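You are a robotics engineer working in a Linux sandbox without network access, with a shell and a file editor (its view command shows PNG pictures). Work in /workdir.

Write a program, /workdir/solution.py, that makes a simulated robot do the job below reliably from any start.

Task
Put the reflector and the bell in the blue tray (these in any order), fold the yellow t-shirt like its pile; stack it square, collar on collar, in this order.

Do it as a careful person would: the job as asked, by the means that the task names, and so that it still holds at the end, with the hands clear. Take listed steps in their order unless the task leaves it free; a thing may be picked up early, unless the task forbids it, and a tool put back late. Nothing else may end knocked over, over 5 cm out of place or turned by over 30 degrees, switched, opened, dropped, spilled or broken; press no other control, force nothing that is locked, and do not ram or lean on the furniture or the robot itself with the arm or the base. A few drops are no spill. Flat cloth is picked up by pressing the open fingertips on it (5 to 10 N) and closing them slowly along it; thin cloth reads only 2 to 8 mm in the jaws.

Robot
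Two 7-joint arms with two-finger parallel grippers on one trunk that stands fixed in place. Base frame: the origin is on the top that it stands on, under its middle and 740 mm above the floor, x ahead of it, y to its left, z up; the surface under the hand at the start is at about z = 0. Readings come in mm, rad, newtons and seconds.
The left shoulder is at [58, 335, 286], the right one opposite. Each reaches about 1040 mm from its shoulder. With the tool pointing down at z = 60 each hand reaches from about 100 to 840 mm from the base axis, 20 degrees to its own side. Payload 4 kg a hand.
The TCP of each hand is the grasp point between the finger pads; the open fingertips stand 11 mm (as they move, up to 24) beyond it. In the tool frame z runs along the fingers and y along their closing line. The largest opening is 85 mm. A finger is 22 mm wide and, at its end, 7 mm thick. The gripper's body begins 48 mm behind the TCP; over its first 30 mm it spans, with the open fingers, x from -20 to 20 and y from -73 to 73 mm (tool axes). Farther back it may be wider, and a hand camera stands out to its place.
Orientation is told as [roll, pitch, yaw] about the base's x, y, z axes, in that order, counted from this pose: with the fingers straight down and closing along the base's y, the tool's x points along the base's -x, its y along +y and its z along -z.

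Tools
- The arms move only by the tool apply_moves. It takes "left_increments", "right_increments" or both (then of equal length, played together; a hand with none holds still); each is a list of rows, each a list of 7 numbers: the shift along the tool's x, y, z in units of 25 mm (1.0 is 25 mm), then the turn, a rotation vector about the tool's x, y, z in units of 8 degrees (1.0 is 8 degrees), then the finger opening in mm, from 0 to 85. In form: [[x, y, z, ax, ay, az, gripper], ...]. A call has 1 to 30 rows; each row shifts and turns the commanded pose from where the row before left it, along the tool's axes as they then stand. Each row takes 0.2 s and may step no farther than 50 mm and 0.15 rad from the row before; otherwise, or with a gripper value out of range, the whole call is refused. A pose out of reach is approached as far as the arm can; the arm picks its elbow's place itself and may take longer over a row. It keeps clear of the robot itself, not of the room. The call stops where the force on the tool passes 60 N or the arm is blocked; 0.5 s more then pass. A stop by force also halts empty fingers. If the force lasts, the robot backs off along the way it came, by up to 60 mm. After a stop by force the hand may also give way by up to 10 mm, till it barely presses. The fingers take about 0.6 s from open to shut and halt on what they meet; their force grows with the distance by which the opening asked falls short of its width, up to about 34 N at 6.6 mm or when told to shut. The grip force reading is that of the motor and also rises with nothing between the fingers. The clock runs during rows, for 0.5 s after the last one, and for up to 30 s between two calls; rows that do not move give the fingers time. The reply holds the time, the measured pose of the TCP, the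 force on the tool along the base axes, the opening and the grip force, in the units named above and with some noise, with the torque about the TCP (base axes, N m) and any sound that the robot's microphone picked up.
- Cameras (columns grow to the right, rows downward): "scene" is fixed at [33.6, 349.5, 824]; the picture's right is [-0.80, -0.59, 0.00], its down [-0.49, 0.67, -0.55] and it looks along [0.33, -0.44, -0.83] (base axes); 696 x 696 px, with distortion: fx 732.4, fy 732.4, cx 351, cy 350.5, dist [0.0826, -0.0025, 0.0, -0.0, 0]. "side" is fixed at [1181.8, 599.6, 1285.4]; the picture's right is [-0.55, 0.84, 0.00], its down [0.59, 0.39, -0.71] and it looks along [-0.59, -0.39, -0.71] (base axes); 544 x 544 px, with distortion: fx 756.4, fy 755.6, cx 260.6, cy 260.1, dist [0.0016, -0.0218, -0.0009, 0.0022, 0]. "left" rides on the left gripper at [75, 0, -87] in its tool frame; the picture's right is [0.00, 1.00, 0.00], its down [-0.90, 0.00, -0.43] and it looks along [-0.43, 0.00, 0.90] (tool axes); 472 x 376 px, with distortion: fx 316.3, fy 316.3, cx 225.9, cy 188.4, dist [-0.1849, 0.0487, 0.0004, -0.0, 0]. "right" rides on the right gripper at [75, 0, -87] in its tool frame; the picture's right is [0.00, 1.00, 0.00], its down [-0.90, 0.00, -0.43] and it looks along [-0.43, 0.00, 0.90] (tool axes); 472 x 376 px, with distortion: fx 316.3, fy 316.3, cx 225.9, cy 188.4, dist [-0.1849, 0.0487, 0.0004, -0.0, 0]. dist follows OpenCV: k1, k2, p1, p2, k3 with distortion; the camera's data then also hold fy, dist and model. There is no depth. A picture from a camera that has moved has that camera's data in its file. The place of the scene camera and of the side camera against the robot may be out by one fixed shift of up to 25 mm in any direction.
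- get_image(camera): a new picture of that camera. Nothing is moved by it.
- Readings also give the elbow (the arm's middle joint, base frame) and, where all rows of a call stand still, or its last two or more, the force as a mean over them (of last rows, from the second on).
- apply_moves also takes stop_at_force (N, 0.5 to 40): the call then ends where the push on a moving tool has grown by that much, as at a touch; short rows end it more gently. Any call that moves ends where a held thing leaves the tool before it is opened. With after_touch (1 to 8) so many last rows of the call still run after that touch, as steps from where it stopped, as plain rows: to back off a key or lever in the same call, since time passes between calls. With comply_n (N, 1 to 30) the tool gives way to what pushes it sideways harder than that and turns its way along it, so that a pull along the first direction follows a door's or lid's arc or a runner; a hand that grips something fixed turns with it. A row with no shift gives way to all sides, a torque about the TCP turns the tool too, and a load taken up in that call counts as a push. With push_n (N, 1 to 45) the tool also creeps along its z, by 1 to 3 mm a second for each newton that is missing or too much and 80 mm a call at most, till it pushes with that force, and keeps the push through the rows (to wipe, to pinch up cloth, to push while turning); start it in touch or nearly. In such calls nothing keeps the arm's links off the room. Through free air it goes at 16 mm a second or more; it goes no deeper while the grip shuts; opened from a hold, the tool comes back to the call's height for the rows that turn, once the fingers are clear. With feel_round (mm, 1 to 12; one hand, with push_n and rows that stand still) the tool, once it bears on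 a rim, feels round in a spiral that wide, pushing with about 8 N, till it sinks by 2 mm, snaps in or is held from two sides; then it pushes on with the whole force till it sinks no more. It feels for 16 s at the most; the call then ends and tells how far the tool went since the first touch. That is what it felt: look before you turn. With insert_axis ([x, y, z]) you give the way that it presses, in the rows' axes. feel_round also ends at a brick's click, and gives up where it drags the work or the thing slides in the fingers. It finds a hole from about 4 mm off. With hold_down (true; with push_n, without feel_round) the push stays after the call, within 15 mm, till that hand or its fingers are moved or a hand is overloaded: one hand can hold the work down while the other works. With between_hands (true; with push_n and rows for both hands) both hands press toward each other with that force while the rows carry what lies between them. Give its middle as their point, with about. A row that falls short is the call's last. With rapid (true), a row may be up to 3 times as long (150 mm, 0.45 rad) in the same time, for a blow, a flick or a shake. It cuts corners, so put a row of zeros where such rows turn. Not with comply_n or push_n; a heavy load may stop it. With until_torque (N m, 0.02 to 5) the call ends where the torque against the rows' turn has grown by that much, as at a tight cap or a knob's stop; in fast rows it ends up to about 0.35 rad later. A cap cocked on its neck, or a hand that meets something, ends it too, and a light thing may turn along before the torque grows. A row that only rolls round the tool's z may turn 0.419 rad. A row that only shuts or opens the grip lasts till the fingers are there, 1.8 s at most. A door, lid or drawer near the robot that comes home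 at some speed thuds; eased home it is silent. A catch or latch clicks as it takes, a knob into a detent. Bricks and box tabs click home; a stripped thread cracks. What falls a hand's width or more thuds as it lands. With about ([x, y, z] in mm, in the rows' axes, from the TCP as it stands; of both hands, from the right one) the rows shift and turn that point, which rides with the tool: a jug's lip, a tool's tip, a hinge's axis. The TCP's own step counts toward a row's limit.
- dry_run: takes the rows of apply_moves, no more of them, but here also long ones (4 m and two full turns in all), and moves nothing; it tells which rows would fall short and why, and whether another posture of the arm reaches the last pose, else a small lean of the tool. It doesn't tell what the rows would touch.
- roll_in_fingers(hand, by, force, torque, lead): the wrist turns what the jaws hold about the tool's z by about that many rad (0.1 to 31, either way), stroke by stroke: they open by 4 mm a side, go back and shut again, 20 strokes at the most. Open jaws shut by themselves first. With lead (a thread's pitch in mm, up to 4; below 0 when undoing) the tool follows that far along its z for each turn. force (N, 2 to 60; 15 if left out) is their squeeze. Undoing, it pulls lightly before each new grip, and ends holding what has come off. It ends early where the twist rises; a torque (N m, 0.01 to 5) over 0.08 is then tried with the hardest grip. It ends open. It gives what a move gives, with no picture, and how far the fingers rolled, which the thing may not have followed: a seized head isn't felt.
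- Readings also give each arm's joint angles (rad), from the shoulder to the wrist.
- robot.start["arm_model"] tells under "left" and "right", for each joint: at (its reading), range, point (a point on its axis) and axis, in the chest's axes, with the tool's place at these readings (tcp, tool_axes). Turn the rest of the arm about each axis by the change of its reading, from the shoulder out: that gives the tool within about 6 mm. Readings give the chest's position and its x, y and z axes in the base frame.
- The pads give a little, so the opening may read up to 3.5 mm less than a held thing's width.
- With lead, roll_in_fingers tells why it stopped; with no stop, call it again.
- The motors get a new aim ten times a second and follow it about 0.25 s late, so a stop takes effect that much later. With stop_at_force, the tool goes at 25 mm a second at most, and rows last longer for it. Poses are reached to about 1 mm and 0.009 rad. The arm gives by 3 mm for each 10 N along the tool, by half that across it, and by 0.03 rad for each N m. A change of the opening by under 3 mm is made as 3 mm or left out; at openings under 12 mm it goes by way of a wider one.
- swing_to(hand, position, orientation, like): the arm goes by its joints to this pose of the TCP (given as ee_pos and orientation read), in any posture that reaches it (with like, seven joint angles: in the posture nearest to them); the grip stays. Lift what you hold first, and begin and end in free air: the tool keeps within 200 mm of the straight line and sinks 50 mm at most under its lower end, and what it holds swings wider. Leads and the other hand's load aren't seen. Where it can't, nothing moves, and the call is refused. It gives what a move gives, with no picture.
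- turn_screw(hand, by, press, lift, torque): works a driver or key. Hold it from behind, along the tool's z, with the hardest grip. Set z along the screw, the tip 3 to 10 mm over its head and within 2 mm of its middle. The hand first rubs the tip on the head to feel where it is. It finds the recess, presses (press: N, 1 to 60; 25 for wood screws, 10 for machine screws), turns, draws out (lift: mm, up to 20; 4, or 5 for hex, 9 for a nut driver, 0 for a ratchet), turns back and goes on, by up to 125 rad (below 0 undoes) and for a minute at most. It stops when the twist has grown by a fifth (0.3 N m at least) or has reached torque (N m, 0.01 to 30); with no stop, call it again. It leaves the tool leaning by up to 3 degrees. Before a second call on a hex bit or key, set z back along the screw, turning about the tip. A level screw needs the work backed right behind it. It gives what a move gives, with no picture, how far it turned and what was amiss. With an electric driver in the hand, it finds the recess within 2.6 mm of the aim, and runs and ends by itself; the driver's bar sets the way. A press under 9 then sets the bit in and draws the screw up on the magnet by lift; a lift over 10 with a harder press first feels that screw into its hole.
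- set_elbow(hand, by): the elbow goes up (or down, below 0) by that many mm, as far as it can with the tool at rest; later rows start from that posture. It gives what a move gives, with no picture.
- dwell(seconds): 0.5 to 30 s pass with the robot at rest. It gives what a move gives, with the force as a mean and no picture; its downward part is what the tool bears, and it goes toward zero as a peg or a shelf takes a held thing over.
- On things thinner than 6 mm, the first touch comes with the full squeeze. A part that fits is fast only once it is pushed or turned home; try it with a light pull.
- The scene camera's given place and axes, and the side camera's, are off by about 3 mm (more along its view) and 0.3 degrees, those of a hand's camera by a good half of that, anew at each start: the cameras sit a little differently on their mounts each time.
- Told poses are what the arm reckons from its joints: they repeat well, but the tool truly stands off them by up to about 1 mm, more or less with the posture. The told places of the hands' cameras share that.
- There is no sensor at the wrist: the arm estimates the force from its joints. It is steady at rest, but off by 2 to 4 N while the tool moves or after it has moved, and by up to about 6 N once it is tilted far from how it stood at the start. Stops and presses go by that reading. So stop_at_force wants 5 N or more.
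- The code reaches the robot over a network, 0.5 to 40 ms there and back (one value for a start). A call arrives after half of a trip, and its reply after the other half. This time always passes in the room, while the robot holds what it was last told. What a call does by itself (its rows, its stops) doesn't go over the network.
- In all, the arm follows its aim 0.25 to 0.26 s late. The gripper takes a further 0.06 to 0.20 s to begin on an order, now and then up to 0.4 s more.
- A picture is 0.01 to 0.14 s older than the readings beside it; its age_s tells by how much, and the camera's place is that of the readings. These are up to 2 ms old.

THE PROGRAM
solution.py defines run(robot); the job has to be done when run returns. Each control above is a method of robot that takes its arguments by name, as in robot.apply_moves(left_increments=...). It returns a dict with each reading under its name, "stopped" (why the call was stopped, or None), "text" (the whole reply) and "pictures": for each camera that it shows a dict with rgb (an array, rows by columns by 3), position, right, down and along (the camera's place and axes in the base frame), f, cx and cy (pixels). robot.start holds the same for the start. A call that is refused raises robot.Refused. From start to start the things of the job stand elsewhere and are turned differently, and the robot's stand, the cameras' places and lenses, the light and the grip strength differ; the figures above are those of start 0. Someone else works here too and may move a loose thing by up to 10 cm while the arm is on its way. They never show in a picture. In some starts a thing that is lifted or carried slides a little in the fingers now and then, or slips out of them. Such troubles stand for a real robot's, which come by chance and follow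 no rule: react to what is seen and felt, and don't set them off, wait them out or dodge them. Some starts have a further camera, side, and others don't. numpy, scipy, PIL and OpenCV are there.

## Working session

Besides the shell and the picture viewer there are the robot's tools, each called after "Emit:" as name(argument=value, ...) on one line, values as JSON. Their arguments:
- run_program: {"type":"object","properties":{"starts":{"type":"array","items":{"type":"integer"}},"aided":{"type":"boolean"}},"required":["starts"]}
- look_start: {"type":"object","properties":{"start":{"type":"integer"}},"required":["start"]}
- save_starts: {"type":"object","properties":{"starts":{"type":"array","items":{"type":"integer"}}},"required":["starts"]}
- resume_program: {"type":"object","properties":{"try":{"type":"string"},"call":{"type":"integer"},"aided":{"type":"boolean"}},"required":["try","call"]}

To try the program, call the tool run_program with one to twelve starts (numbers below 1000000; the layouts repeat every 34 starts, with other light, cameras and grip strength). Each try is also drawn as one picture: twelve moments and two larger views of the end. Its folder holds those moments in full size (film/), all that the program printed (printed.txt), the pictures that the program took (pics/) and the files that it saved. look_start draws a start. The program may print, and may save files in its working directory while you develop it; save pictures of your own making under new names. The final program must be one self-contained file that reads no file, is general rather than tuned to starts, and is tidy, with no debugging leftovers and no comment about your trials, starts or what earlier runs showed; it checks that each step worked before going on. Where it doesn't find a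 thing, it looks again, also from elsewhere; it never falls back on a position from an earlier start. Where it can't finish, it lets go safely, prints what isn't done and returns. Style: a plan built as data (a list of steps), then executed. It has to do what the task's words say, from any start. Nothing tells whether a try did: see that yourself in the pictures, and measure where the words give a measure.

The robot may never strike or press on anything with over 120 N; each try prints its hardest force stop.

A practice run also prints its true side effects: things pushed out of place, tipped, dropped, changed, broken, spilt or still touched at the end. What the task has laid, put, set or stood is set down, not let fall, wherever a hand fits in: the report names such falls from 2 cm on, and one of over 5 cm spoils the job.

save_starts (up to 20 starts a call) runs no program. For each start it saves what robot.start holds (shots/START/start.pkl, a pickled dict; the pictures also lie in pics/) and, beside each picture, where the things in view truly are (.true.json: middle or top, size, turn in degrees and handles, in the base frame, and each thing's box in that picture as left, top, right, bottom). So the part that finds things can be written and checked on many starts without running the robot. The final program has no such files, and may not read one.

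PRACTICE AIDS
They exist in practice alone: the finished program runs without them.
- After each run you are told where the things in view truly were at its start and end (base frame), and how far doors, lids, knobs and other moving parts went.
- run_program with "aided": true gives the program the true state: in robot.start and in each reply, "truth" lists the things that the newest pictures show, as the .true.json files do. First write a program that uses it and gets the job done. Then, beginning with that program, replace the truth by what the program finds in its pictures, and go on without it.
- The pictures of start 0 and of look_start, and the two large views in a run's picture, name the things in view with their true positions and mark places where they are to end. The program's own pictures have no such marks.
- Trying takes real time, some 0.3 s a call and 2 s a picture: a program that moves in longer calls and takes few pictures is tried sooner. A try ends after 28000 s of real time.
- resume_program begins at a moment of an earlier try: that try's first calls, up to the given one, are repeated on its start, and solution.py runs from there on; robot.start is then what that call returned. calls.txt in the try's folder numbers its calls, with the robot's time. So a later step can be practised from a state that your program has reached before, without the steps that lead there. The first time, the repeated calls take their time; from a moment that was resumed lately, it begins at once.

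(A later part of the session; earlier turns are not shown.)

```bash
cd /workdir; cat src/b_arm.py src/c_move.py
```

```text
# ---------------------------------------------------------------- the arms' geometry

TOOL_DOWN = np.diag([-1.0, 1.0, -1.0])
UPPER_ARM, FOREARM, WRIST_TO_TCP, TCP_TO_TIP = 421.0, 314.0, 309.5, 24.0
SHOULDER = {hand: np.array([60.0, 330.0 * SIDE[hand], 286.0]) for hand in HANDS}
# Balls (x, y, z, radius) that cover a hand, in its tool frame; the first are the fingers.
HAND_BALLS = np.array([
    (0, 0, 0, 24), (0, 36, -45, 31), (0, -36, -45, 31), (0, 0, -95, 45), (-45, 0, -95, 32), (75, 0, -87, 27),
    (55, 22, -175, 34), (55, -22, -175, 34), (0, 0, -160, 44), (0, 0, -235, 50), (0, 0, -310, 58)], float)
ARM_RADII = np.concatenate([HAND_BALLS[:, 3], [52, 52, 52, 65, 60, 58, 58, 58]])
COLUMN_BALLS = {hand: np.array([(*SHOULDER[hand][:2], z, r) for z, r in
                                ((30, 50), (90, 50), (150, 54), (215, 64), (286, 72))]) for hand in HANDS}
UPPER_ARM_BALLS = {hand: np.array([(*SHOULDER[hand][:2], z, 65) for z in (370, 450)]) for hand in HANDS}
MAST_BALLS = np.array([(0, 0, 25, 55), (0, 0, 75, 58)] + [(-15, 0, z, 40) for z in range(130, 900, 60)], float)
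# A hand's tilts: the pitch about its closing line, and then the roll about the level line across that.
TILTS = np.radians(list(itertools.product(np.arange(-67.5, 68, 7.5), np.arange(-105, 106, 15))))
BODY_MARGIN, TOO_TIGHT = 6.0, 30.0
SCOOP_LEAN = 0.16       # how much a hand leans to scoop up an edge, so that its outer finger runs along the table


@dataclass
class Limits:
    """The things that the hands keep clear of, and the poses (hand, pose) that an arm did not get to."""
    boxes: list = field(default_factory=list)
    missed: list = field(default_factory=list)


def tool_axes(pose):
    """The tool's axes, as the columns of a matrix, for any array of poses."""
    flat = np.reshape(pose, (-1, 6))
    zero = np.zeros(len(flat))
    lean = Rotation.from_rotvec(np.stack([flat[:, 5], -flat[:, 4], zero], -1)).as_matrix()
    yaw = Rotation.from_rotvec(np.stack([zero, zero, flat[:, 3]], -1)).as_matrix()
    return (lean @ yaw @ TOOL_DOWN).reshape(np.shape(pose)[:-1] + (3, 3))


def tcp_of(pose):
    return pose[..., :3] - TCP_TO_TIP * tool_axes(pose)[..., 2]


def easy_yaw(hand, xy):
    """The yaw that leaves the last joint in the middle of its range."""
    return bearing(np.asarray(xy)[..., :2] - SHOULDER[hand][:2]) + SIDE[hand] * np.pi


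def yaw_and_lean(axes, rough_yaw=0.0):
    lean = unit(axes[:2, 2]) * np.arccos(np.clip(-axes[2, 2], -1, 1))
    upright = Rotation.from_rotvec([-lean[1], lean[0], 0]).as_matrix() @ axes
    return np.array([rough_yaw + wrap(bearing(-upright[:2, 0]) - rough_yaw), *lean])


TILT_POSES = np.array([yaw_and_lean(Rotation.from_euler("yx", [-pitch, roll]).as_matrix() @ TOOL_DOWN)
                       for pitch, roll in TILTS])


def pose_from_reading(hand, reading):
    axes = Rotation.from_euler("xyz", reading[hand + "_orientation"]).as_matrix() @ TOOL_DOWN
    tip = np.array(reading[hand + "_ee_pos"]) + TCP_TO_TIP * axes[:, 2]
    rough_yaw = easy_yaw(hand, tip) - SIDE[hand] * reading[hand + "_joint angles"][6]
    return np.concatenate([tip, yaw_and_lean(axes, rough_yaw)])


def posture(hand, pose):
    """The arm with its elbow up: joint angles, shoulder-to-wrist distance and covering balls."""
    axes = tool_axes(pose)
    tool_x, tool_z = axes[..., 0], axes[..., 2]
    tcp = pose[..., :3] - TCP_TO_TIP * tool_z
    wrist = tcp - WRIST_TO_TCP * tool_z
    reach = wrist - SHOULDER[hand]
    span = np.linalg.norm(reach, axis=-1)
    held = np.clip(span, 200, UPPER_ARM + FOREARM - 1)
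    swing = bearing(reach)
    out = np.concatenate([heading(swing), np.zeros(swing.shape + (1,))], -1)
    aside = np.cross([0.0, 0.0, 1.0], out)
    lift = (np.arctan2(np.hypot(reach[..., 0], reach[..., 1]), reach[..., 2])
            - np.arccos((UPPER_ARM ** 2 + held ** 2 - FOREARM ** 2) / (2 * UPPER_ARM * held)))
    bend = np.arccos((held ** 2 - UPPER_ARM ** 2 - FOREARM ** 2) / (2 * UPPER_ARM * FOREARM))
    elbow = SHOULDER[hand] + UPPER_ARM * (np.sin(lift)[..., None] * out + np.cos(lift)[..., None] * [0, 0, 1.0])
    fore = unit(wrist - elbow)
    twist = np.arctan2((tool_z * aside).sum(-1), (tool_z * np.cross(aside, fore)).sum(-1))
    nod = np.arccos(np.clip((fore * tool_z).sum(-1), -1, 1))
    hinge = unit(np.cross(fore, tool_z))
    rough = pose[..., 3] - swing - SIDE[hand] * np.pi
    exact = np.arctan2((tool_x * hinge).sum(-1), (tool_x * np.cross(tool_z, hinge)).sum(-1))
    roll = rough + wrap(exact - rough)
    joints = np.stack([-SIDE[hand] * swing, lift, 0 * lift, bend, twist, nod, -SIDE[hand] * roll], -1)
    links = ([wrist + k * (elbow - wrist) for k in (0.25, 0.5, 0.75, 1.0)]
             + [elbow + k * (SHOULDER[hand] - elbow) for k in (0.2, 0.4, 0.6, 0.8)])
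    balls = np.concatenate([tcp[..., None, :] + np.swapaxes(axes @ HAND_BALLS[:, :3].T, -1, -2),
                            np.stack(links, -2)], -2)
    return joints, span, balls


def gap(balls, radii, others, other_radii):
    """The least distance between two sets of balls."""
    a, b = balls.astype(np.float32), others.astype(np.float32)
    squared = (a * a).sum(-1)[..., :, None] + (b * b).sum(-1)[..., None, :] - 2 * a @ np.swapaxes(b, -1, -2)
    return (np.sqrt(over(squared)) - (radii[:, None] + other_radii).astype(np.float32)).min((-1, -2))


def crowding(clearance, wanted):
    return (over(wanted - clearance) / wanted) ** 2 * 10 + over(-clearance) * 4


def strain(hand, pose, limits):
    """How near poses come to joint limits, singular postures and fixed things; also the arm's balls."""
    joints, span, balls = posture(hand, pose)
    lift, twist, nod, roll = joints[..., 1], joints[..., 4], joints[..., 5], joints[..., 6]
    cost = 10 * ((over(275 - span) / 18) ** 2 + (over(span - 700) / 15) ** 2 + (over(0.2 - lift) / 0.1) ** 2
                 + (over(0.55 - nod) / 0.12) ** 2 + (over(nod - 1.8) / 0.12) ** 2
                 + (over(np.abs(twist) - 0.8 - over(span - 600) / 70) / 0.3) ** 2 + (over(np.abs(roll) - 2.3) / 0.25) ** 2)
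    fixed = np.concatenate([MAST_BALLS, COLUMN_BALLS[OTHER[hand]], UPPER_ARM_BALLS[OTHER[hand]]])
    own, count = COLUMN_BALLS[hand], len(HAND_BALLS)
    cost += 2 * crowding(gap(balls, ARM_RADII, fixed[:, :3], fixed[:, 3]) - BODY_MARGIN, 16)
    cost += 2 * crowding(gap(balls[..., :count, :], ARM_RADII[:count], own[:, :3], own[:, 3]) - BODY_MARGIN, 16)
    body, radii = balls[..., 1:count, :], ARM_RADII[1:count]
    room = body[..., 2] - radii
    for missed in (missed for owner, missed in limits.missed if owner == hand):
        cost += 20 * over(1 - np.linalg.norm((pose - missed) / [200, 200, 250, 0.7, 0.4, 0.4], axis=-1))
    for box in limits.boxes:
        room = np.minimum(room, np.hypot(over(box.distance(body)), over(body[..., 2] - box.height)) - radii)
    return cost + crowding(room.min(-1), 10), balls


def finger_squeeze(pose, opening, boxes):
    """By how much the opened fingers come too near to the boxes that stand higher than their tips."""
    sides = np.outer([1, -1], opening / 2 + np.array([0, 14])).ravel()
    outline = np.array(list(itertools.product((-11, 0, 11), sides, (0, -30))))
    points = pose[..., None, :3] + np.swapaxes(tool_axes(pose) @ outline.T, -1, -2)
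    return sum(over(6 - box.distance(points).min(-1)) * (box.height > pose[..., 2] + 10) for box in boxes)


@dataclass
class Track:
    """Where one hand's fingertips go, and what is asked of the hand's orientation on the way."""
    points: np.ndarray
    closing: float              # the wished direction of the closing line at the first point
    insist: float               # how much that direction matters
    steady: np.ndarray          # how much it matters from point to point that no pitching twists the cloth
    turns: np.ndarray = 0.0     # the hand's turn since the first point
    leans: np.ndarray = 0.0     # the wished lean
    rolls: np.ndarray = 0.8     # the greatest roll; at the first point there is none, so both fingertips bear alike
    hangs: np.ndarray = 0.0     # how far the cloth hangs; a pinch taken askew is then pitched to let it hang straight
    drawback: float = 0.0       # how much worse this track is for the cloth than the best of its kind
    opening: float = 36.0       # of the fingers as they come down
    scoop: np.ndarray = (0, 0)  # the way in which one finger comes in over the cloth's edge while the other stays


def sweep_of(pose, scoop):
    """The closing line's direction that agrees with a scoop; zero where there is none."""
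    line = unit(tool_axes(pose)[..., :2, 1])
    return np.sign(line @ scoop)[..., None] * line


def opened(pose, opening, scoop):
    """The pose in which the finger that stays during a scoop stands where it does when the fingers are shut."""
    shifted = pose.copy()
    shifted[..., :2] -= sweep_of(pose, scoop) * over(opening - 6) / 2
    return shifted


class Choices:
    """All orientations that a hand could take along a track, with their own cost."""

    def __init__(self, hand, track, limits):
        easy = easy_yaw(hand, track.points[0])
        yaws = easy + wrap(track.closing + np.pi / 2 - easy, np.pi / 12) + np.arange(-10, 11) * np.pi / 12
        first = track.insist * np.sin(yaws + np.pi / 2 - track.closing) ** 2 + 0.15 * (yaws - easy) ** 2
        self.first, yaws = first[first < TOO_TIGHT], yaws[first < TOO_TIGHT]
        self.tilts, self.poses, self.costs, self.balls = [], [], [], []
        self.steady = np.broadcast_to(track.steady, len(track.points) - 1)
        turns, hangs = (np.broadcast_to(values, len(track.points)) for values in (track.turns, track.hangs))
        self.pitching = np.outer(np.diff(hangs), -np.arcsin(np.cos(track.closing - yaws)))[..., None, None]
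        leans = np.broadcast_to(track.leans, (len(track.points), 2))
        rolls = np.broadcast_to(track.rolls, len(track.points)) * (np.arange(len(track.points)) > 0)
        for point, turn, wished, roll in zip(track.points, turns, leans, rolls):
            allowed = np.abs(TILTS[:, 1]) <= roll
            yaw = (yaws + turn)[:, None]
            poses = np.zeros((len(yaws), allowed.sum(), 6))
            poses[..., :3], poses[..., 3] = point, yaw + TILT_POSES[allowed, 0]
            poses[..., 4:] = turned(TILT_POSES[allowed, 1:], yaw)
            weight = 9.0 if wished.any() or not roll else 2.0
            unwished = weight * ((poses[..., 4:] - wished) ** 2).sum(-1)
            scoop = (0, 0) if self.poses else track.scoop
            poses[..., 4:] += SCOOP_LEAN * sweep_of(poses, scoop)
            cost, balls = strain(hand, opened(poses, track.opening, scoop), limits)
            if not self.poses:
                cost += 4 * len(track.points) * finger_squeeze(opened(poses, track.opening, scoop), track.opening, limits.boxes)
            self.tilts.append(TILTS[allowed])
            self.poses.append(poses)
            self.costs.append(cost + unwished)
            self.balls.append(balls)

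    def best(self, other=None):
        """The cheapest smooth choice beside the other arm's balls: poses, balls, own cost, crowding."""
        total, links, meeting = self.first[:, None], [], []
        for k, tilts in enumerate(self.tilts):
            meeting.append(0 * self.costs[k] if other is None
                           else crowding(gap(self.balls[k], ARM_RADII, other[k], ARM_RADII), 35))
            if k:
                change = tilts[:, None] - self.tilts[k - 1]
                twist = np.abs(change[..., 0] - self.pitching[k - 1])
                options = total[:, None, :] + self.steady[k - 1] * twist + 4.0 * change[..., 1] ** 2
                links.append(options.argmin(-1))
                total = options.min(-1)
            total = total + self.costs[k] + meeting[k]
        yaw, tilt = np.unravel_index(total.argmin(), total.shape)
        cost, chosen = total[yaw, tilt], [tilt]
        for link in reversed(links):
            chosen.insert(0, link[yaw, chosen[0]])
        met = sum(m[yaw, t] for m, t in zip(meeting, chosen))
        return (np.array([p[yaw, t] for p, t in zip(self.poses, chosen)]),
                [b[yaw, t] for b, t in zip(self.balls, chosen)], cost - met, met)


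def orient(tracks, limits):
    """Poses for the hands along their tracks, and the cost per point."""
    choices = {hand: Choices(hand, track, limits) for hand, track in tracks.items()}
    count = len(next(iter(tracks.values())).points)
    if len(tracks) == 1:
        (hand, choice), = choices.items()
        poses, _, cost, _ = choice.best()
        return {hand: poses}, cost / count
    results = []
    for hand in HANDS:
        picked = {hand: choices[hand].best()}
        for _ in range(3):
            hand = OTHER[hand]
            picked[hand] = choices[hand].best(picked[OTHER[hand]][1])
        results.append(({h: picked[h][0] for h in HANDS},
                        (sum(picked[h][2] for h in HANDS) + picked[hand][3]) / count))
    return min(results, key=lambda result: result[1])


def worst_strain(paths, limits):
    """The highest strain of both arms along paths of equal length, between their points too."""
    fine = {hand: np.concatenate([p[:1]] + [np.linspace(a, b, 4)[1:] for a, b in zip(p, p[1:])])
            for hand, p in paths.items()}
    cost, balls = zip(*(strain(hand, fine[hand], limits) for hand in HANDS))
    return float((np.maximum(*cost) + crowding(gap(balls[0], ARM_RADII, balls[1], ARM_RADII), 35)).max())
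# ---------------------------------------------------------------- moving the arms

ROW_SHIFT, ROW_TURN, ROWS_PER_CALL = 46.0, 0.135, 30
OPEN, CLEAR_HEIGHT = 85.0, 150.0
LEAN_CHANGES = np.array([(0, 0, 0, 0, *change) for change in itertools.product(np.linspace(-0.4, 0.4, 5), repeat=2)])


def raised(pose, height):
    return pose + [0, 0, height, 0, 0, 0]


def in_free_air(pose, height=CLEAR_HEIGHT):
    """A pose lifted to a height; near the table a leaning hand is drawn back along its fingers."""
    back = pose[4:] * over(min(height, CLEAR_HEIGHT) - pose[2])
    return pose + [*-back, over(height - pose[2]), 0, 0, 0]


def eased(hand, pose, limits):
    """A pose with its lean changed as far as that spares the arm."""
    poses = pose + LEAN_CHANGES
    return poses[(strain(hand, poses, limits)[0] + 15 * np.linalg.norm(LEAN_CHANGES, axis=1)).argmin()]


def steps_along(way):
    """The shifts and the turns from each pose to the next, in the tool's axes."""
    axes = tool_axes(way)
    back = np.swapaxes(axes[:-1], 1, 2)
    return (back @ np.diff(tcp_of(way), axis=0)[..., None])[..., 0], Rotation.from_matrix(back @ axes[1:]).as_rotvec()


def to_polar(hand, pose):
    """A pose as seen from the shoulder: bearing, radius, height, yaw off the easy one, lean out and aside."""
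    out = pose[:2] - SHOULDER[hand][:2]
    angle = bearing(out)
    return np.array([angle, np.linalg.norm(out), pose[2], pose[3] - easy_yaw(hand, pose), *turned(pose[4:], -angle)])


def from_polar(hand, polar):
    polar = np.asarray(polar, float)
    angle = polar[..., 0]
    return np.concatenate([SHOULDER[hand][:2] + polar[..., 1:2] * heading(angle), polar[..., 2:3],
                           (angle + SIDE[hand] * np.pi + polar[..., 3])[..., None],
                           turned(polar[..., 4:], angle)], -1)


def route(hand, start, goal, height, limits):
    """Poses that lead up from start, round the shoulder and down to goal."""
    near = np.linalg.norm(goal[:2] - start[:2]) < 30 and np.abs(goal[3:] - start[3:]).max() < 0.2
    ends = [to_polar(hand, pose if near else eased(hand, in_free_air(pose, height), limits)) for pose in (start, goal)]
    return np.concatenate([[start], from_polar(hand, np.linspace(*ends, 4)), [goal]])


class Arms:
    """Both arms: the poses they were sent to, and the moves from there."""

    def __init__(self, robot):
        self.robot = robot
        self.limits = Limits()
        self.grip = {hand: OPEN for hand in HANDS}
        self.rows = {hand: [] for hand in HANDS}
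        self.busy = set()
        self.reading = robot.start
        self.pose = self.measured()

    def measured(self):
        return {hand: pose_from_reading(hand, self.reading) for hand in HANDS}

    def width(self, hand):
        return self.reading[hand + "_gripper_width"]

    def call(self, control, **arguments):
        try:
            self.reading = getattr(self.robot, control)(**arguments)
        except self.robot.Refused as refusal:
            self.pose = self.measured()
            raise Setback(f"{control} was refused: {refusal}")

    def add(self, poses=None, grips=None, step=ROW_SHIFT, rows=1):
        """Append rows that lead straight to the poses; the openings hold from the first of them."""
        poses, grips = poses or {}, grips or {}
        for hand, pose in poses.items():
            shift, turn = 8 * np.linalg.norm(steps_along(np.linspace(self.pose[hand], pose, 9)), axis=-1).max(-1)
            rows = max(rows, int(np.ceil(shift / step)), int(np.ceil(turn / ROW_TURN)))
        if not rows:
            return
        self.grip.update(grips)
        self.busy.update(poses, grips)
        for hand in HANDS:
            way = np.linspace(self.pose[hand], poses.get(hand, self.pose[hand]), rows + 1)
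            shifts, turns = steps_along(way)
            self.rows[hand] += np.column_stack([shifts / 25, np.degrees(turns) / 8, [self.grip[hand]] * rows]).tolist()
            self.pose[hand] = way[-1]

    def play(self, exact=True, **options):
        """Run the rows collected so far; tells whether the hands arrived, as they have to if exact is set."""
        rows, busy = self.rows, self.busy or set(HANDS)
        self.rows, self.busy = {hand: [] for hand in HANDS}, set()
        stopped = None
        for first in range(0, len(rows["left"]), ROWS_PER_CALL):
            part = {hand: rows[hand][first:first + ROWS_PER_CALL] for hand in busy}
            self.call("apply_moves", **{hand + "_increments": part[hand] for hand in busy}, **options)
            stopped = self.reading["stopped"]
            if stopped or "out of reach" in self.reading["text"]:
                break
        measured = self.measured()
        arrived = not stopped and all(np.linalg.norm(tcp_of(measured[hand]) - tcp_of(self.pose[hand])) < 12
                                      for hand in busy)
        if options or not arrived:
            self.pose.update({hand: measured[hand] for hand in busy})
        if exact and not arrived:
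            raise Setback(f"the move ended early: {stopped or 'out of reach'}")
        return arrived

    def follow(self, paths, step=ROW_SHIFT):
        for poses in zip(*paths.values()):
            moved = {hand: pose for hand, pose in zip(paths, poses) if np.abs(pose - self.pose[hand]).max() > 1e-6}
            self.add(moved, step=step, rows=0)

    def lift(self, hands, height, step=ROW_SHIFT):
        self.add({hand: eased(hand, in_free_air(self.pose[hand], height), self.limits) for hand in hands}, step=step)
        self.play(exact=False)

    def swing(self, hand, pose):
        """Go to a pose by the joints, in the posture with the elbow up; tells whether there was a way."""
        turn = Rotation.from_matrix(tool_axes(pose) @ TOOL_DOWN).as_euler("xyz")
        try:
            self.call("swing_to", hand=hand, position=tcp_of(pose).tolist(), orientation=turn.tolist(),
                      like=posture(hand, pose)[0].tolist())
        except Setback:
            return False
        self.pose[hand] = self.measured()[hand]
        return True

    def aside(self, hand, others, sight=None):
        """A resting pose that is clear of the other hand's poses and of the balls in sight."""
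        polar = np.array([(SIDE[hand] * angle, radius, z, 0, 0, 0) for angle in np.radians(np.arange(-20, 91, 15))
                          for radius in (350, 480) for z in (240, 380)])
        poses = np.concatenate([[self.pose[hand]], from_polar(hand, polar)])
        cost, balls = strain(hand, poses, self.limits)
        other = posture(OTHER[hand], np.reshape(others, (-1, 6)))[2]
        cost += crowding(gap(balls[:, None], ARM_RADII, other[None], ARM_RADII).min(1), 90)
        if sight is not None:
            cost += crowding(gap(balls, ARM_RADII, sight, np.full(len(sight), 25.0)), 20)
        cost += np.linalg.norm(poses[:, :3] - self.pose[hand][:3], axis=1) / 300 + over(CLEAR_HEIGHT - poses[:, 2])
        return poses[cost.argmin()]

    def free_way(self, goals):
        """The easiest paths through free air to the goals; None if there are none."""
        orders = [[goals]]
        for first in HANDS:
            second = OTHER[first]
            out_of_the_way = self.aside(second, route(first, self.pose[first], goals[first], CLEAR_HEIGHT, self.limits))
            orders.append([{first: goals[first]}, {second: goals[second]}])
            orders.append([{second: out_of_the_way}, {first: goals[first]}, {second: goals[second]}])
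        options = []
        for order, height in itertools.product(orders, (CLEAR_HEIGHT, 300.0)):
            at, legs = dict(self.pose), []
            for leg in order:
                legs.append({hand: route(hand, at[hand], leg.get(hand, at[hand]), height, self.limits) for hand in HANDS})
                at.update(leg)
            paths = {hand: np.concatenate([leg[hand] for leg in legs]) for hand in HANDS}
            options.append((worst_strain(paths, self.limits) + 2 * len(order) + height / 150, paths))
        cost, paths = min(options, key=lambda option: option[0])
        now = worst_strain({hand: self.pose[hand][None] for hand in HANDS}, self.limits)
        return paths if cost < 4 * TOO_TIGHT + now else None

    def go_home(self):
        """Lift both hands and bring each arm before its shoulder, with its elbow up."""
        self.pose = self.measured()
        self.lift(HANDS, CLEAR_HEIGHT)
        homes = {hand: from_polar(hand, [0, 400, 330, 0, 0, 0]) for hand in HANDS}
        left_over = [hand for hand in sorted(HANDS, key=lambda hand: -SIDE[hand] * self.pose[hand][1])
                     if not self.swing(hand, homes[hand])]
        if left_over:
            self.follow(self.free_way(homes)
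                        or {hand: route(hand, self.pose[hand], homes[hand], 300, self.limits) for hand in HANDS})
            self.play(exact=False)
        for hand in left_over:
            self.swing(hand, homes[hand])

    def travel(self, goals, grips):
        """Go through free air to the goals, setting the openings on the way; if that fails, by way of home."""
        goals = {**self.pose, **goals}
        for second_try in (False, True):
            if second_try:
                self.go_home()
            paths = self.free_way(goals)
            if paths:
                self.follow({hand: path[:2] for hand, path in paths.items()})
                self.grip.update(grips)
                self.follow({hand: path[2:] for hand, path in paths.items()})
                self.add(grips=grips)
                if self.play(exact=False):
                    return
        self.limits.missed += [(hand, goals[hand]) for hand in grips]
        raise Setback("there is no free way for the arms")
```

```bash
cd /workdir; cat src/d_look.py src/e_find.py src/f_scene.py
```

```text
# ---------------------------------------------------------------- looking

CAMERA_PLACE = np.array([75.0, 0.0, -87.0])
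CAMERA_AXES = np.array([[0.0, 1.0, 0.0], [-0.90, 0.0, -0.43], [-0.43, 0.0, 0.90]]).T


class Sheet:
    """A map of square cells on the table; rows grow with x and columns with y."""

    def __init__(self, low, high, cell):
        self.low, self.cell = np.asarray(low, float), cell
        self.shape = tuple(np.ceil((np.asarray(high) - self.low) / cell).astype(int))
        self.xy = self.place(np.stack(np.indices(self.shape), -1))

    @classmethod
    def around(cls, middle, reach, cell):
        return cls(np.asarray(middle) - reach, np.asarray(middle) + reach, cell)

    def place(self, cells):
        return self.low + self.cell * np.asarray(cells)

    def read(self, image, xy, outside=0.0):
        cells = np.moveaxis((np.asarray(xy)[..., :2] - self.low) / self.cell, -1, 0)
        flat = ndimage.map_coordinates(image, cells.reshape(2, -1), output=np.float32, order=1, cval=outside)
        return flat.reshape(cells.shape[1:])


def behind_fingers(x, y):
    """Which places of a hand camera's picture (in focal lengths from its middle) the open fingers hide."""
    return (y > 0.115) & (np.abs(x) > 0.305 + 0.35 * over(y - 0.27))


class View:
    """One picture of a hand's camera, with the parts that show the robot itself masked."""

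    def __init__(self, picture, balls):
        self.rgb = np.asarray(picture["rgb"])
        self.position = np.asarray(picture["position"], float)
        self.axes = np.array([picture[key] for key in ("right", "down", "along")], float).T
        self.focal = np.array([picture["f"], picture.get("fy", picture["f"])])
        self.middle = np.array([picture["cx"], picture["cy"]])
        self.dist = picture.get("dist", [0.0] * 5)
        rows, columns = np.indices(self.rgb.shape[:2])
        hidden = behind_fingers((columns - self.middle[0]) / self.focal[0], (rows - self.middle[1]) / self.focal[1])
        hidden = hidden.astype(np.uint8)
        for *centre, radius in balls:
            sight = centre - self.position
            first = unit(np.cross(sight, self.axes[:, 0]))
            ring = heading(np.linspace(0, 2 * np.pi, 16)) @ np.array([first, unit(np.cross(sight, first))])
            outline = self.pixels(centre + 1.1 * radius * ring)
            outline = outline[outline[:, 0] > -999]
            if len(outline) > 2:
                cv2.fillConvexPoly(hidden, cv2.convexHull(outline.astype(np.int32)), 1)
        self.free = 1 - hidden
        self.free[[0, -1]] = self.free[:, [0, -1]] = 0

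    def pixels(self, points):
        local = (points - self.position) @ self.axes
        x, y = (local[..., k] / np.maximum(local[..., 2], 1.0) for k in (0, 1))
        k1, k2, p1, p2, k3 = self.dist
        r = np.minimum(x * x + y * y, 3.0)
        gain = 1 + r * (k1 + r * (k2 + r * k3))
        bent = np.stack([x * gain + 2 * p1 * x * y + p2 * (r + 2 * x * x),
                         y * gain + 2 * p2 * x * y + p1 * (r + 2 * y * y)], -1)
        return np.where((r < 3.0)[..., None], bent * self.focal + self.middle, -1000.0)

    def top(self, sheet, z):
        """The picture laid onto the level plane at height z, and where it shows that plane."""
        where = self.pixels(np.dstack([sheet.xy, np.full(sheet.shape, z)])).astype(np.float32)
        return (cv2.remap(self.rgb, where, None, cv2.INTER_CUBIC),
                cv2.remap(self.free, where, None, cv2.INTER_NEAREST) > 0)


class Mosaic:
    """Several pictures as one: each place is taken from the one that sees it most steeply."""

    def __init__(self, views):
        self.views = views

    def top(self, sheet, z):
        image, best = np.zeros(sheet.shape + (3,), np.uint8), np.zeros(sheet.shape)
        for view in self.views:
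            rgb, seen = view.top(sheet, z)
            steepness = seen / (1 + np.linalg.norm(sheet.xy - view.position[:2], axis=-1))
            image[steepness > best] = rgb[steepness > best]
            best = np.maximum(best, steepness)
        return image, best > 0


def viewpoint(arms, points, hands=HANDS, nearest=230.0, avoid=(), aim=None):
    """The hand and the pose from which the points are all seen, as near and as steeply above the aim as may be."""
    aim = points.mean(0) if aim is None else aim
    offsets = np.arange(-270, 271, 54)
    grid = np.array(list(itertools.product(offsets, offsets, (150, 210, 280, 350, 420, 490),
                                           np.radians(np.arange(-90, 91, 30)), np.radians([-12, 0, 12, 25, 38]))))
    best = []
    for hand in hands:
        tips = np.column_stack([aim[:2] + grid[:, :2], grid[:, 2]])
        yaws = easy_yaw(hand, tips) + grid[:, 3]
        poses = np.column_stack([tips, yaws, -grid[:, 4:] * heading(yaws)])
        axes = tool_axes(poses)
        cameras = tips + axes @ (CAMERA_PLACE - [0, 0, TCP_TO_TIP])
        local = (points[None] - cameras[:, None]) @ axes @ CAMERA_AXES
        x, y = (local[..., k] / np.maximum(local[..., 2], 1.0) for k in (0, 1))
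        hidden = (np.abs(x) > 0.72) | (np.abs(y) > 0.58) | behind_fingers(x, y)
        sight = aim - cameras
        distance = np.linalg.norm(sight, axis=1)
        cost = (40 * hidden.mean(1) + np.abs(distance - nearest) / 80 + 10 * (1 - (sight[:, 2] / distance) ** 2)
                + np.abs(poses[:, 3] - arms.pose[hand][3]) * 0.25
                + np.linalg.norm(tips - arms.pose[hand][:3], axis=1) / 700)
        for view in avoid:
            cost += over(120 - np.linalg.norm(cameras - view.position, axis=1)) / 20
        reachable = np.linalg.norm(tips - (WRIST_TO_TCP + TCP_TO_TIP) * axes[..., 2] - SHOULDER[hand], axis=1) < 700
        few = np.argsort(cost + 100 * ~reachable)[:600]
        cost = cost[few] + strain(hand, poses[few], arms.limits)[0]
        best.append((cost.min(), hand, poses[few[cost.argmin()]], cameras[few[cost.argmin()]]))
    return min(best, key=lambda choice: choice[0])[1:]


def snap(arms, hand):
    fixed = np.concatenate([MAST_BALLS, *COLUMN_BALLS.values()])
    other = np.column_stack([posture(OTHER[hand], arms.pose[OTHER[hand]])[2], ARM_RADII])
    return View(arms.robot.get_image(camera=hand)["pictures"][hand], np.concatenate([fixed, other]))


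def look_at(arms, points, **wishes):
    """Take a picture that shows the points, with the other arm out of the way."""
    hand, pose, camera = viewpoint(arms, points, **wishes)
    sight = np.linspace(points, np.tile(camera, (len(points), 1)), 8).reshape(-1, 3)
    arms.travel({hand: pose, OTHER[hand]: arms.aside(OTHER[hand], pose, sight)}, {hand: OPEN})
    return snap(arms, hand)


def disc(middle, radius, z=0.0):
    """Points that stand for a round patch."""
    ring = np.asarray(middle)[:2] + radius * heading(np.arange(12) * np.pi / 6)
    return np.column_stack([ring, np.full(12, z)])
# ---------------------------------------------------------------- finding things

TRAY_SIZE, PILE_SIZE = (170.0, 130.0, 35.0), (229.0, 189.0, 42.0)
REFLECTOR_SIZE, BELL_SIZE = (60.0, 36.0, 24.0), (56.0, 43.0, 35.0)
# Half the outline of a folded shirt, as (toward the collar, aside) from its middle.
FOLDED_HALF = [(-112, 0), (-112, 76), (-103, 84), (0, 88), (83, 90), (96, 64), (108, 50), (100, 25), (98, 0)]


class Colours:
    """Which cells of a picture have which colour, told by ratios so that the brightness does not matter."""

    def __init__(self, rgb, seen):
        red, green, blue = np.moveaxis(np.log(cv2.GaussianBlur(rgb.astype(np.float32), (0, 0), 0.8) + 6), -1, 0)
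        self.seen, self.light, self.warmth = seen, (red + green) / 2, red - blue
        yellowness = 2 * green - red - blue
        brown = seen & (self.warmth > 0.35) & (self.warmth < 1.1) & (np.abs(yellowness) < 0.25)
        self.table_warmth, plain = np.median([self.warmth[brown], yellowness[brown]], 1) if brown.any() else (0.65, 0)
        self.table = brown & (self.warmth > self.table_warmth - 0.25)
        self.yellow = seen & (yellowness > plain + 0.27) & (self.warmth > 0.6)
        self.blue = seen & (green - blue < -0.14) & (self.warmth < -0.2)
        self.red = seen & (red - green > 0.9)


def smoothed(mask, cells):
    return cv2.GaussianBlur(mask.astype(np.float32), (0, 0), cells) > 0.5


def blobs(mask, sheet, least):
    """The connected parts of a mask with at least that area, holes filled, the largest first."""
    labels, count = ndimage.label(mask)
    areas = np.bincount(labels.ravel(), minlength=count + 1)[1:] * sheet.cell ** 2
    return [ndimage.binary_fill_holes(labels == k + 1) for k in np.argsort(-areas) if areas[k] >= least]


def enclosing_box(xy, height=0.0):
    middle, size, degrees = cv2.minAreaRect(np.asarray(xy, np.float32))
    angle = np.radians(degrees + (90 if size[1] > size[0] else 0))
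    return Box(np.array(middle), angle, max(size), min(size), height)


def signed_distance(mask, sheet):
    """For each cell the distance from the mask's edge; negative inside."""
    inside, outside = (cv2.distanceTransform(m.astype(np.uint8), cv2.DIST_L2, 5) for m in (mask, ~mask))
    return (outside - inside + mask - 0.5) * sheet.cell


def mirrored(half):
    half = np.array(half, float)
    return np.concatenate([half, half[::-1] * [1, -1]])


def evenly(line, spacing):
    """Points at even distances along a line."""
    way = np.concatenate([[0], np.cumsum(np.linalg.norm(np.diff(line, axis=0), axis=1))])
    steps = np.linspace(0, way[-1], max(int(way[-1] / spacing), 2), endpoint=False)
    return np.stack([np.interp(steps, way, line[:, k]) for k in (0, 1)], -1)


def fit_outline(sheet, mask, outline, guess):
    """The place and angle (x, y, angle) at which an outline lies best on a mask's edge, and its misfits."""
    distance = signed_distance(mask, sheet)

    def misfit(place):
        return sheet.read(distance, place[:2] + turned(outline, place[2] / 100), 50.0)

    start = np.array([guess[0], guess[1], guess[2] * 100])
    best = least_squares(lambda step: misfit(start + step - 1), np.ones(3), loss="cauchy", f_scale=5.0, diff_step=0.2)
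    place = start + best.x - 1
    return place * [1, 1, 0.01], misfit(place)


def print_mask(colours, cloth, sheet):
    """The cells of a cloth that bear the print: they are both darker and greyer than the cloth round them."""
    inner = (signed_distance(cloth, sheet) < -12) & colours.seen
    weight = inner.astype(np.float32)
    near = np.maximum(cv2.GaussianBlur(weight, (0, 0), 16 / sheet.cell), 1e-6)
    dark, grey = (cv2.GaussianBlur(layer * weight, (0, 0), 16 / sheet.cell) / near - layer > 0.08
                  for layer in (colours.light, colours.warmth))
    return inner & dark & grey


def find_tray(view, sheet, allowed=True):
    colours = Colours(*view.top(sheet, TRAY_SIZE[2]))
    for blob in blobs(colours.blue & allowed, sheet, 6000):
        box = enclosing_box(sheet.xy[blob], TRAY_SIZE[2])
        if abs(box.length - TRAY_SIZE[0]) < 22 and abs(box.width - TRAY_SIZE[1]) < 22:
            return Box(box.middle, box.angle, *TRAY_SIZE)


def find_reflector(view, sheet, allowed=True):
    colours = Colours(*view.top(sheet, 20.0))
    for blob in blobs(colours.red & allowed, sheet, 450):
        box = enclosing_box(sheet.xy[blob], REFLECTOR_SIZE[2])
        if 45 < box.length < 80 and 14 < box.width < 55 and colours.seen[box.distance(sheet.xy) < 4].all():
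            return box


def find_bell(view, sheet, allowed=True):
    """The bell is a grey disc with a sharp edge all round; its angle is that of its dark lever."""
    colours = Colours(*view.top(sheet, 16.0))
    radius = BELL_SIZE[1] / 2
    steps = np.arange(-int(36 / sheet.cell), int(36 / sheet.cell) + 1) * sheet.cell
    inner = np.hypot(*np.meshgrid(steps, steps)) < radius - 2
    grey = cv2.filter2D(over(1 - np.abs(colours.warmth - 0.1) / 0.6), -1, inner / inner.sum())
    whole = cv2.blur(colours.seen.astype(np.float32), inner.shape, borderType=cv2.BORDER_CONSTANT) > 0.9
    places = sheet.xy[(grey > 0.5) & whole & allowed]
    if not len(places):
        return None
    angles = np.radians(np.arange(0, 360, 5))
    inside, outside = (places[:, None] + (radius + step) * heading(angles[::3]) for step in (-4, 4))
    edge = sum(np.abs(sheet.read(layer, inside) - sheet.read(layer, outside)) * weight
               for layer, weight in ((colours.warmth, 1.0), (colours.light, 0.4)))
    score = np.sort(edge, axis=1)[:, :16].mean(1)
    if score.max() < 0.2:
        return None
    middle = places[score > 0.95 * score.max()]
    middle = middle[np.linalg.norm(middle - places[score.argmax()], axis=1) < 10].mean(0)
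    spokes = middle + np.multiply.outer([radius + 4, radius + 7], heading(angles))
    shade = sheet.read(colours.light + over(colours.warmth) + colours.blue, spokes).mean(0)
    shade = ndimage.gaussian_filter1d(shade, 1.2, mode="wrap") - ndimage.median_filter(shade, 15, mode="wrap")
    return Box(middle, angles[shade.argmin()], *BELL_SIZE)


def find_pile(view, sheet, allowed=True):
    """The pile has the outline of a folded shirt and a print; its angle points to the collar."""
    colours = Colours(*view.top(sheet, PILE_SIZE[2] - 8))
    parts = blobs(colours.yellow & allowed, sheet, 20000)
    if not parts:
        return None
    cloth = np.any(parts, axis=0)
    printed, depth = print_mask(colours, cloth, sheet), -signed_distance(cloth, sheet)
    peaks, count = ndimage.label((depth > 60) & (depth > ndimage.maximum_filter(depth, int(90 / sheet.cell)) - 6))
    outline, fits = evenly(mirrored(FOLDED_HALF), 8), []
    for peak, angle in itertools.product(range(1, count + 1), np.radians(np.arange(0, 360, 45))):
        place, misfit = fit_outline(sheet, cloth, outline, [*sheet.xy[peaks == peak].mean(0), angle])
        box = Box(place[:2], place[2], *PILE_SIZE)
        along = box.local(sheet.xy[printed & (box.distance(sheet.xy) < -15)])[:, 0]
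        chest_print = ((along < 0).sum() - (along > 15).sum()) * sheet.cell ** 2
        fits.append((np.minimum(np.abs(misfit), 15).mean() - np.clip(chest_print / 400, -3, 3), box))
    misfit, box = min(fits, key=lambda fit: fit[0], default=(np.inf, None))
    return box if misfit < 4.5 else None


def table_map(views, sheet):
    """The table as a box, boxes for the foreign things on it, and the cells that have been seen."""
    table, foreign, seen = (np.zeros(sheet.shape) for _ in range(3))
    for view in views:
        colours = Colours(*view.top(sheet, 0.0))
        table += colours.table
        known = (colours.yellow | colours.blue | colours.red).astype(np.uint8)
        foreign += colours.seen & ~colours.table & ~cv2.dilate(known, np.ones((21, 21))).astype(bool)
        seen += colours.seen
    parts = blobs(smoothed(table > seen / 2, 2.0), sheet, 50000)
    if not parts:
        raise Setback("the table is not in sight")
    box = enclosing_box(sheet.xy[parts[0]])
    things = blobs(smoothed((foreign == seen) & (seen > 0), 2.0) & (box.distance(sheet.xy) < -15), sheet, 4000)
    return box, [enclosing_box(sheet.xy[thing], 110.0) for thing in things], seen > 0
# ---------------------------------------------------------------- the scene and the small things

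FINDERS = {"tray": (find_tray, 120.0), "pile": (find_pile, 165.0),
           "reflector": (find_reflector, 70.0), "bell": (find_bell, 70.0)}
# The overview: for each picture the hands' (bearing outward in degrees, radius, lean outward in degrees).
OVERVIEW = [{"left": (50, 400, 10), "right": (50, 400, 10)}, {"left": (0, 430, 20), "right": (0, 430, 20)},
            {"left": (-45, 450, 0)}]
SMALL_THINGS = ("reflector", "bell")
CARRY_HEIGHT, TRAY_FLOOR, TRAY_SLOTS = 50.0, 4.0, (38.0, -38.0)


def resting_on(pose):
    """The pose in which a leaning fingertip's lower edge is where the middle of the tip was."""
    return pose + [*(6 * pose[4:]), 7 * np.sin(np.linalg.norm(pose[4:])), 0, 0, 0]


class Scene:
    """The arms and all that has been seen on the table."""

    def __init__(self, robot):
        self.arms = Arms(robot)
        self.sheet = Sheet((-250, -1150), (1050, 1150), 3.5)
        self.views, self.fixed, self.things = [], [], {}
        self.table = self.seen = self.shirt = self.place = self.frame = self.cloth = None
        self.held = []          # where the hands last let go of the shirt
        self.carries = 0        # how often they have set out to move it
        self.folded = False     # whether folding has begun since the shirt was spread
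        self.stacked = None     # the packet's place while it lies on the pile

    def note(self, name, box):
        self.things[name] = box
        self.arms.limits.boxes = self.fixed + [box for name, box in self.things.items() if name in ("tray", "pile")]

    def map_table(self):
        self.table, self.fixed, self.seen = table_map(self.views, self.sheet)
        rear = -np.sign(across(heading(self.table.angle))[0]) * (self.table.width / 2 + 500)
        self.fixed.append(Box(self.table.point(0.0, rear), self.table.angle, 4000.0, 1000.0, 2000.0))

    def spot(self, name, views, sheet):
        allowed = self.table.distance(sheet.xy) < (-22 if name == "bell" else 10)
        if name == "bell":
            allowed &= (sheet.xy[..., 0] > 30) & np.all([box.distance(sheet.xy) > 25 for box in self.fixed], 0)
        return next(filter(None, (FINDERS[name][0](view, sheet, allowed) for view in views)), None)

    def places_to_search(self, near):
        """Patches that cover the table within reach: first those not seen yet, then those near a place."""
        places = self.sheet.xy[::70, ::70].reshape(-1, 2)
        reach = np.min([np.linalg.norm(places - SHOULDER[hand][:2], axis=1) for hand in HANDS], 0)
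        places = places[(self.table.distance(places) < 60) & (places[:, 0] > 100) & (reach < 850)]
        if near is not None:
            return places[np.argsort(np.linalg.norm(places - near, axis=1))]
        return places[np.argsort(self.sheet.read(cv2.blur(self.seen.astype(np.float32), (70, 70)), places))]

    def locate(self, name, hands=HANDS):
        """Measure a thing from close by; search the table if it is not where it was last seen."""
        radius, guess = FINDERS[name][1], self.things.get(name)
        places, views = iter(self.places_to_search(guess and guess.middle)), []
        for _ in range(16):
            if guess is None:
                place = next(places, None)
                if place is None:
                    break
                self.views.append(look_at(self.arms, disc(place, 230), avoid=views))
                self.map_table()
                guess = self.spot(name, self.views[-1:], self.sheet)
                continue
            views.append(look_at(self.arms, disc(guess.middle, radius), hands=hands, avoid=views))
            box = self.spot(name, views[-1:], Sheet.around(guess.middle, radius + 130, 1.5))
            if box and np.linalg.norm(box.middle - guess.middle) < 30:
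                self.note(name, box)
                return box
            guess = box
        raise Setback(f"the {name} was not found")


def overview(scene):
    """Bring the arms into their working posture and take pictures of the whole table."""
    arms = scene.arms
    arms.go_home()
    scene.views = []
    for stands in OVERVIEW:
        arms.travel({hand: from_polar(hand, [SIDE[hand] * np.radians(angle), radius, 450, 0, np.radians(lean), 0])
                     for hand, (angle, radius, lean) in stands.items()}, dict.fromkeys(HANDS, OPEN))
        scene.views += [snap(arms, hand) for hand in stands]


def survey(scene):
    """Find the table and the things on it."""
    overview(scene)
    scene.map_table()
    for name in FINDERS:
        box = scene.spot(name, [Mosaic(scene.views), *scene.views], scene.sheet)
        if box:
            scene.note(name, box)
    scene.locate("pile")
    scene.shirt = spot_shirt(scene)


def spot_shirt(scene):
    """The box round the largest yellow cloth beside the pile."""
    xy = scene.sheet.xy
    loose = (scene.things["pile"].distance(xy) > 25) & (scene.table.distance(xy) < 30)
    parts = blobs(Colours(*Mosaic(scene.views).top(scene.sheet, 20.0)).yellow & loose, scene.sheet, 9000)
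    return enclosing_box(xy[parts[0]], 110.0) if parts else None


def plan_pick(scene, name):
    """The hand, its opening and its poses (take, lift, carry, set down) for putting a thing in the tray."""
    thing, tray = scene.things[name], scene.things["tray"]
    heap = [scene.shirt] if scene.shirt else []
    others = [box for other, box in scene.things.items() if other != name] + heap
    slot = max((tray.point(along) for along in TRAY_SLOTS),
               key=lambda slot: min([box.distance(slot) for box in others if box is not tray] + [60]))
    grips = ([(90, thing.width), (0, thing.length)] if name == "reflector"
             else [(degrees, thing.width) for degrees in (90, 70, 110, 50, 130)])
    points = np.array([at_height(thing.middle, 3), at_height(thing.middle, CARRY_HEIGHT),
                       at_height(slot, CARRY_HEIGHT), at_height(slot, 3 + TRAY_FLOOR)])
    limits, options = Limits(scene.fixed + heap + [scene.things["pile"]], scene.arms.limits.missed), []
    for (rank, (degrees, width)), hand, flip in itertools.product(enumerate(grips), HANDS, (False, True)):
        closing, opening = thing.angle + np.radians(degrees), min(width + 28, OPEN)
        turn = wrap(tray.angle + np.pi / 2 - closing, np.pi)
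        turn -= flip * np.sign(turn) * np.pi
        track = Track(points, closing, 400, 1e4, turn * np.array([0, 0, 1, 1]), rolls=0.0)
        poses, cost = orient({hand: track}, limits)
        cost += over(width - 45) / 5 + rank + abs(turn)
        cost += 3 * finger_squeeze(poses[hand][0], opening, others)
        options.append((cost, hand, opening, width, np.array([resting_on(pose) for pose in poses[hand]])))
    cost, *choice = min(options, key=lambda option: option[0])
    if cost > 3 * TOO_TIGHT:
        raise Setback(f"the {name} is out of reach")
    return choice


def lower(arms, hand, pose, force):
    """Go down to a pose or until something is touched; tells how far above the pose the hand ended."""
    arms.add({hand: pose})
    arms.play(exact=False, stop_at_force=force)
    return arms.pose[hand][2] - pose[2]


def in_tray(scene, name):
    thing = scene.things.get(name)
    return thing is not None and scene.things["tray"].distance(thing.middle) < -15


def put_in_tray(scene, name):
    arms = scene.arms
    scene.locate("tray")
    scene.locate(name)
    if in_tray(scene, name):
        return
    hand, opening, width, (take, lift, carry, put) = plan_pick(scene, name)
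    above = raised(take, 85)
    arms.travel({hand: above, OTHER[hand]: arms.aside(OTHER[hand], [above, take, carry])}, {hand: OPEN})
    view = snap(arms, hand)
    now = scene.spot(name, [view], Sheet.around(take[:2], 150, 1.5))
    slant = np.linalg.norm(view.position[:2] - take[:2]) / view.position[2]
    if now and np.linalg.norm(now.middle - scene.things[name].middle) > 9 + 16 * slant:
        scene.note(name, now)
        raise Setback(f"the {name} has moved")
    arms.add({hand: lift}, {hand: opening})
    arms.play()
    if lower(arms, hand, take, 10) > 6:
        raise Setback(f"the fingers came down on something beside the {name}")
    arms.add(grips={hand: 0.0})
    arms.add(grips={hand: 0.0})
    arms.play()
    held = arms.width(hand)
    if abs(held - width) > 12:
        raise Setback(f"the {name} is not in the fingers")
    arms.add({hand: lift}, step=25)
    arms.add({hand: carry}, step=30)
    arms.play()
    if abs(arms.width(hand) - held) > 8:
        raise Setback(f"the {name} slipped out")
    if lower(arms, hand, raised(put, -4), 7) > 26:
        arms.add({hand: carry})
        arms.add({hand: lift}, step=30)
        arms.play()
        lower(arms, hand, raised(take, -4), 7)
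        raise Setback(f"the way into the tray was not free for the {name}")
    scene.note(name, Box(put[:2], 0.0, *BELL_SIZE))
    arms.add(grips={hand: min(held + 14, OPEN)}, rows=2)
    arms.add({hand: raised(put, 80)}, step=25)
    arms.play()
    scene.locate("tray")
    scene.locate(name)
    if not in_tray(scene, name):
        raise Setback(f"the {name} is not in the tray")


def set_down(arms):
    """Lower whatever the hands hold, right where they are, until it bears on something."""
    arms.pose = arms.measured()
    hands = [hand for hand in HANDS if arms.grip[hand] < 1 and arms.width(hand) > 1]
    if hands:
        arms.add({hand: raised(arms.pose[hand], min(60 - arms.pose[hand][2], 0)) for hand in hands}, step=25)
        arms.play(exact=False, stop_at_force=8)
    for hand in hands:
        lower(arms, hand, resting_on(raised(arms.pose[hand], 4 - arms.pose[hand][2])), 7)


def let_go(arms):
    """Set down whatever the hands hold, open them and lift them clear."""
    set_down(arms)
    arms.add(grips={hand: min(arms.width(hand) + 24, OPEN) for hand in HANDS if arms.grip[hand] < 30}, rows=2)
    arms.lift(HANDS, 120, step=25)
```

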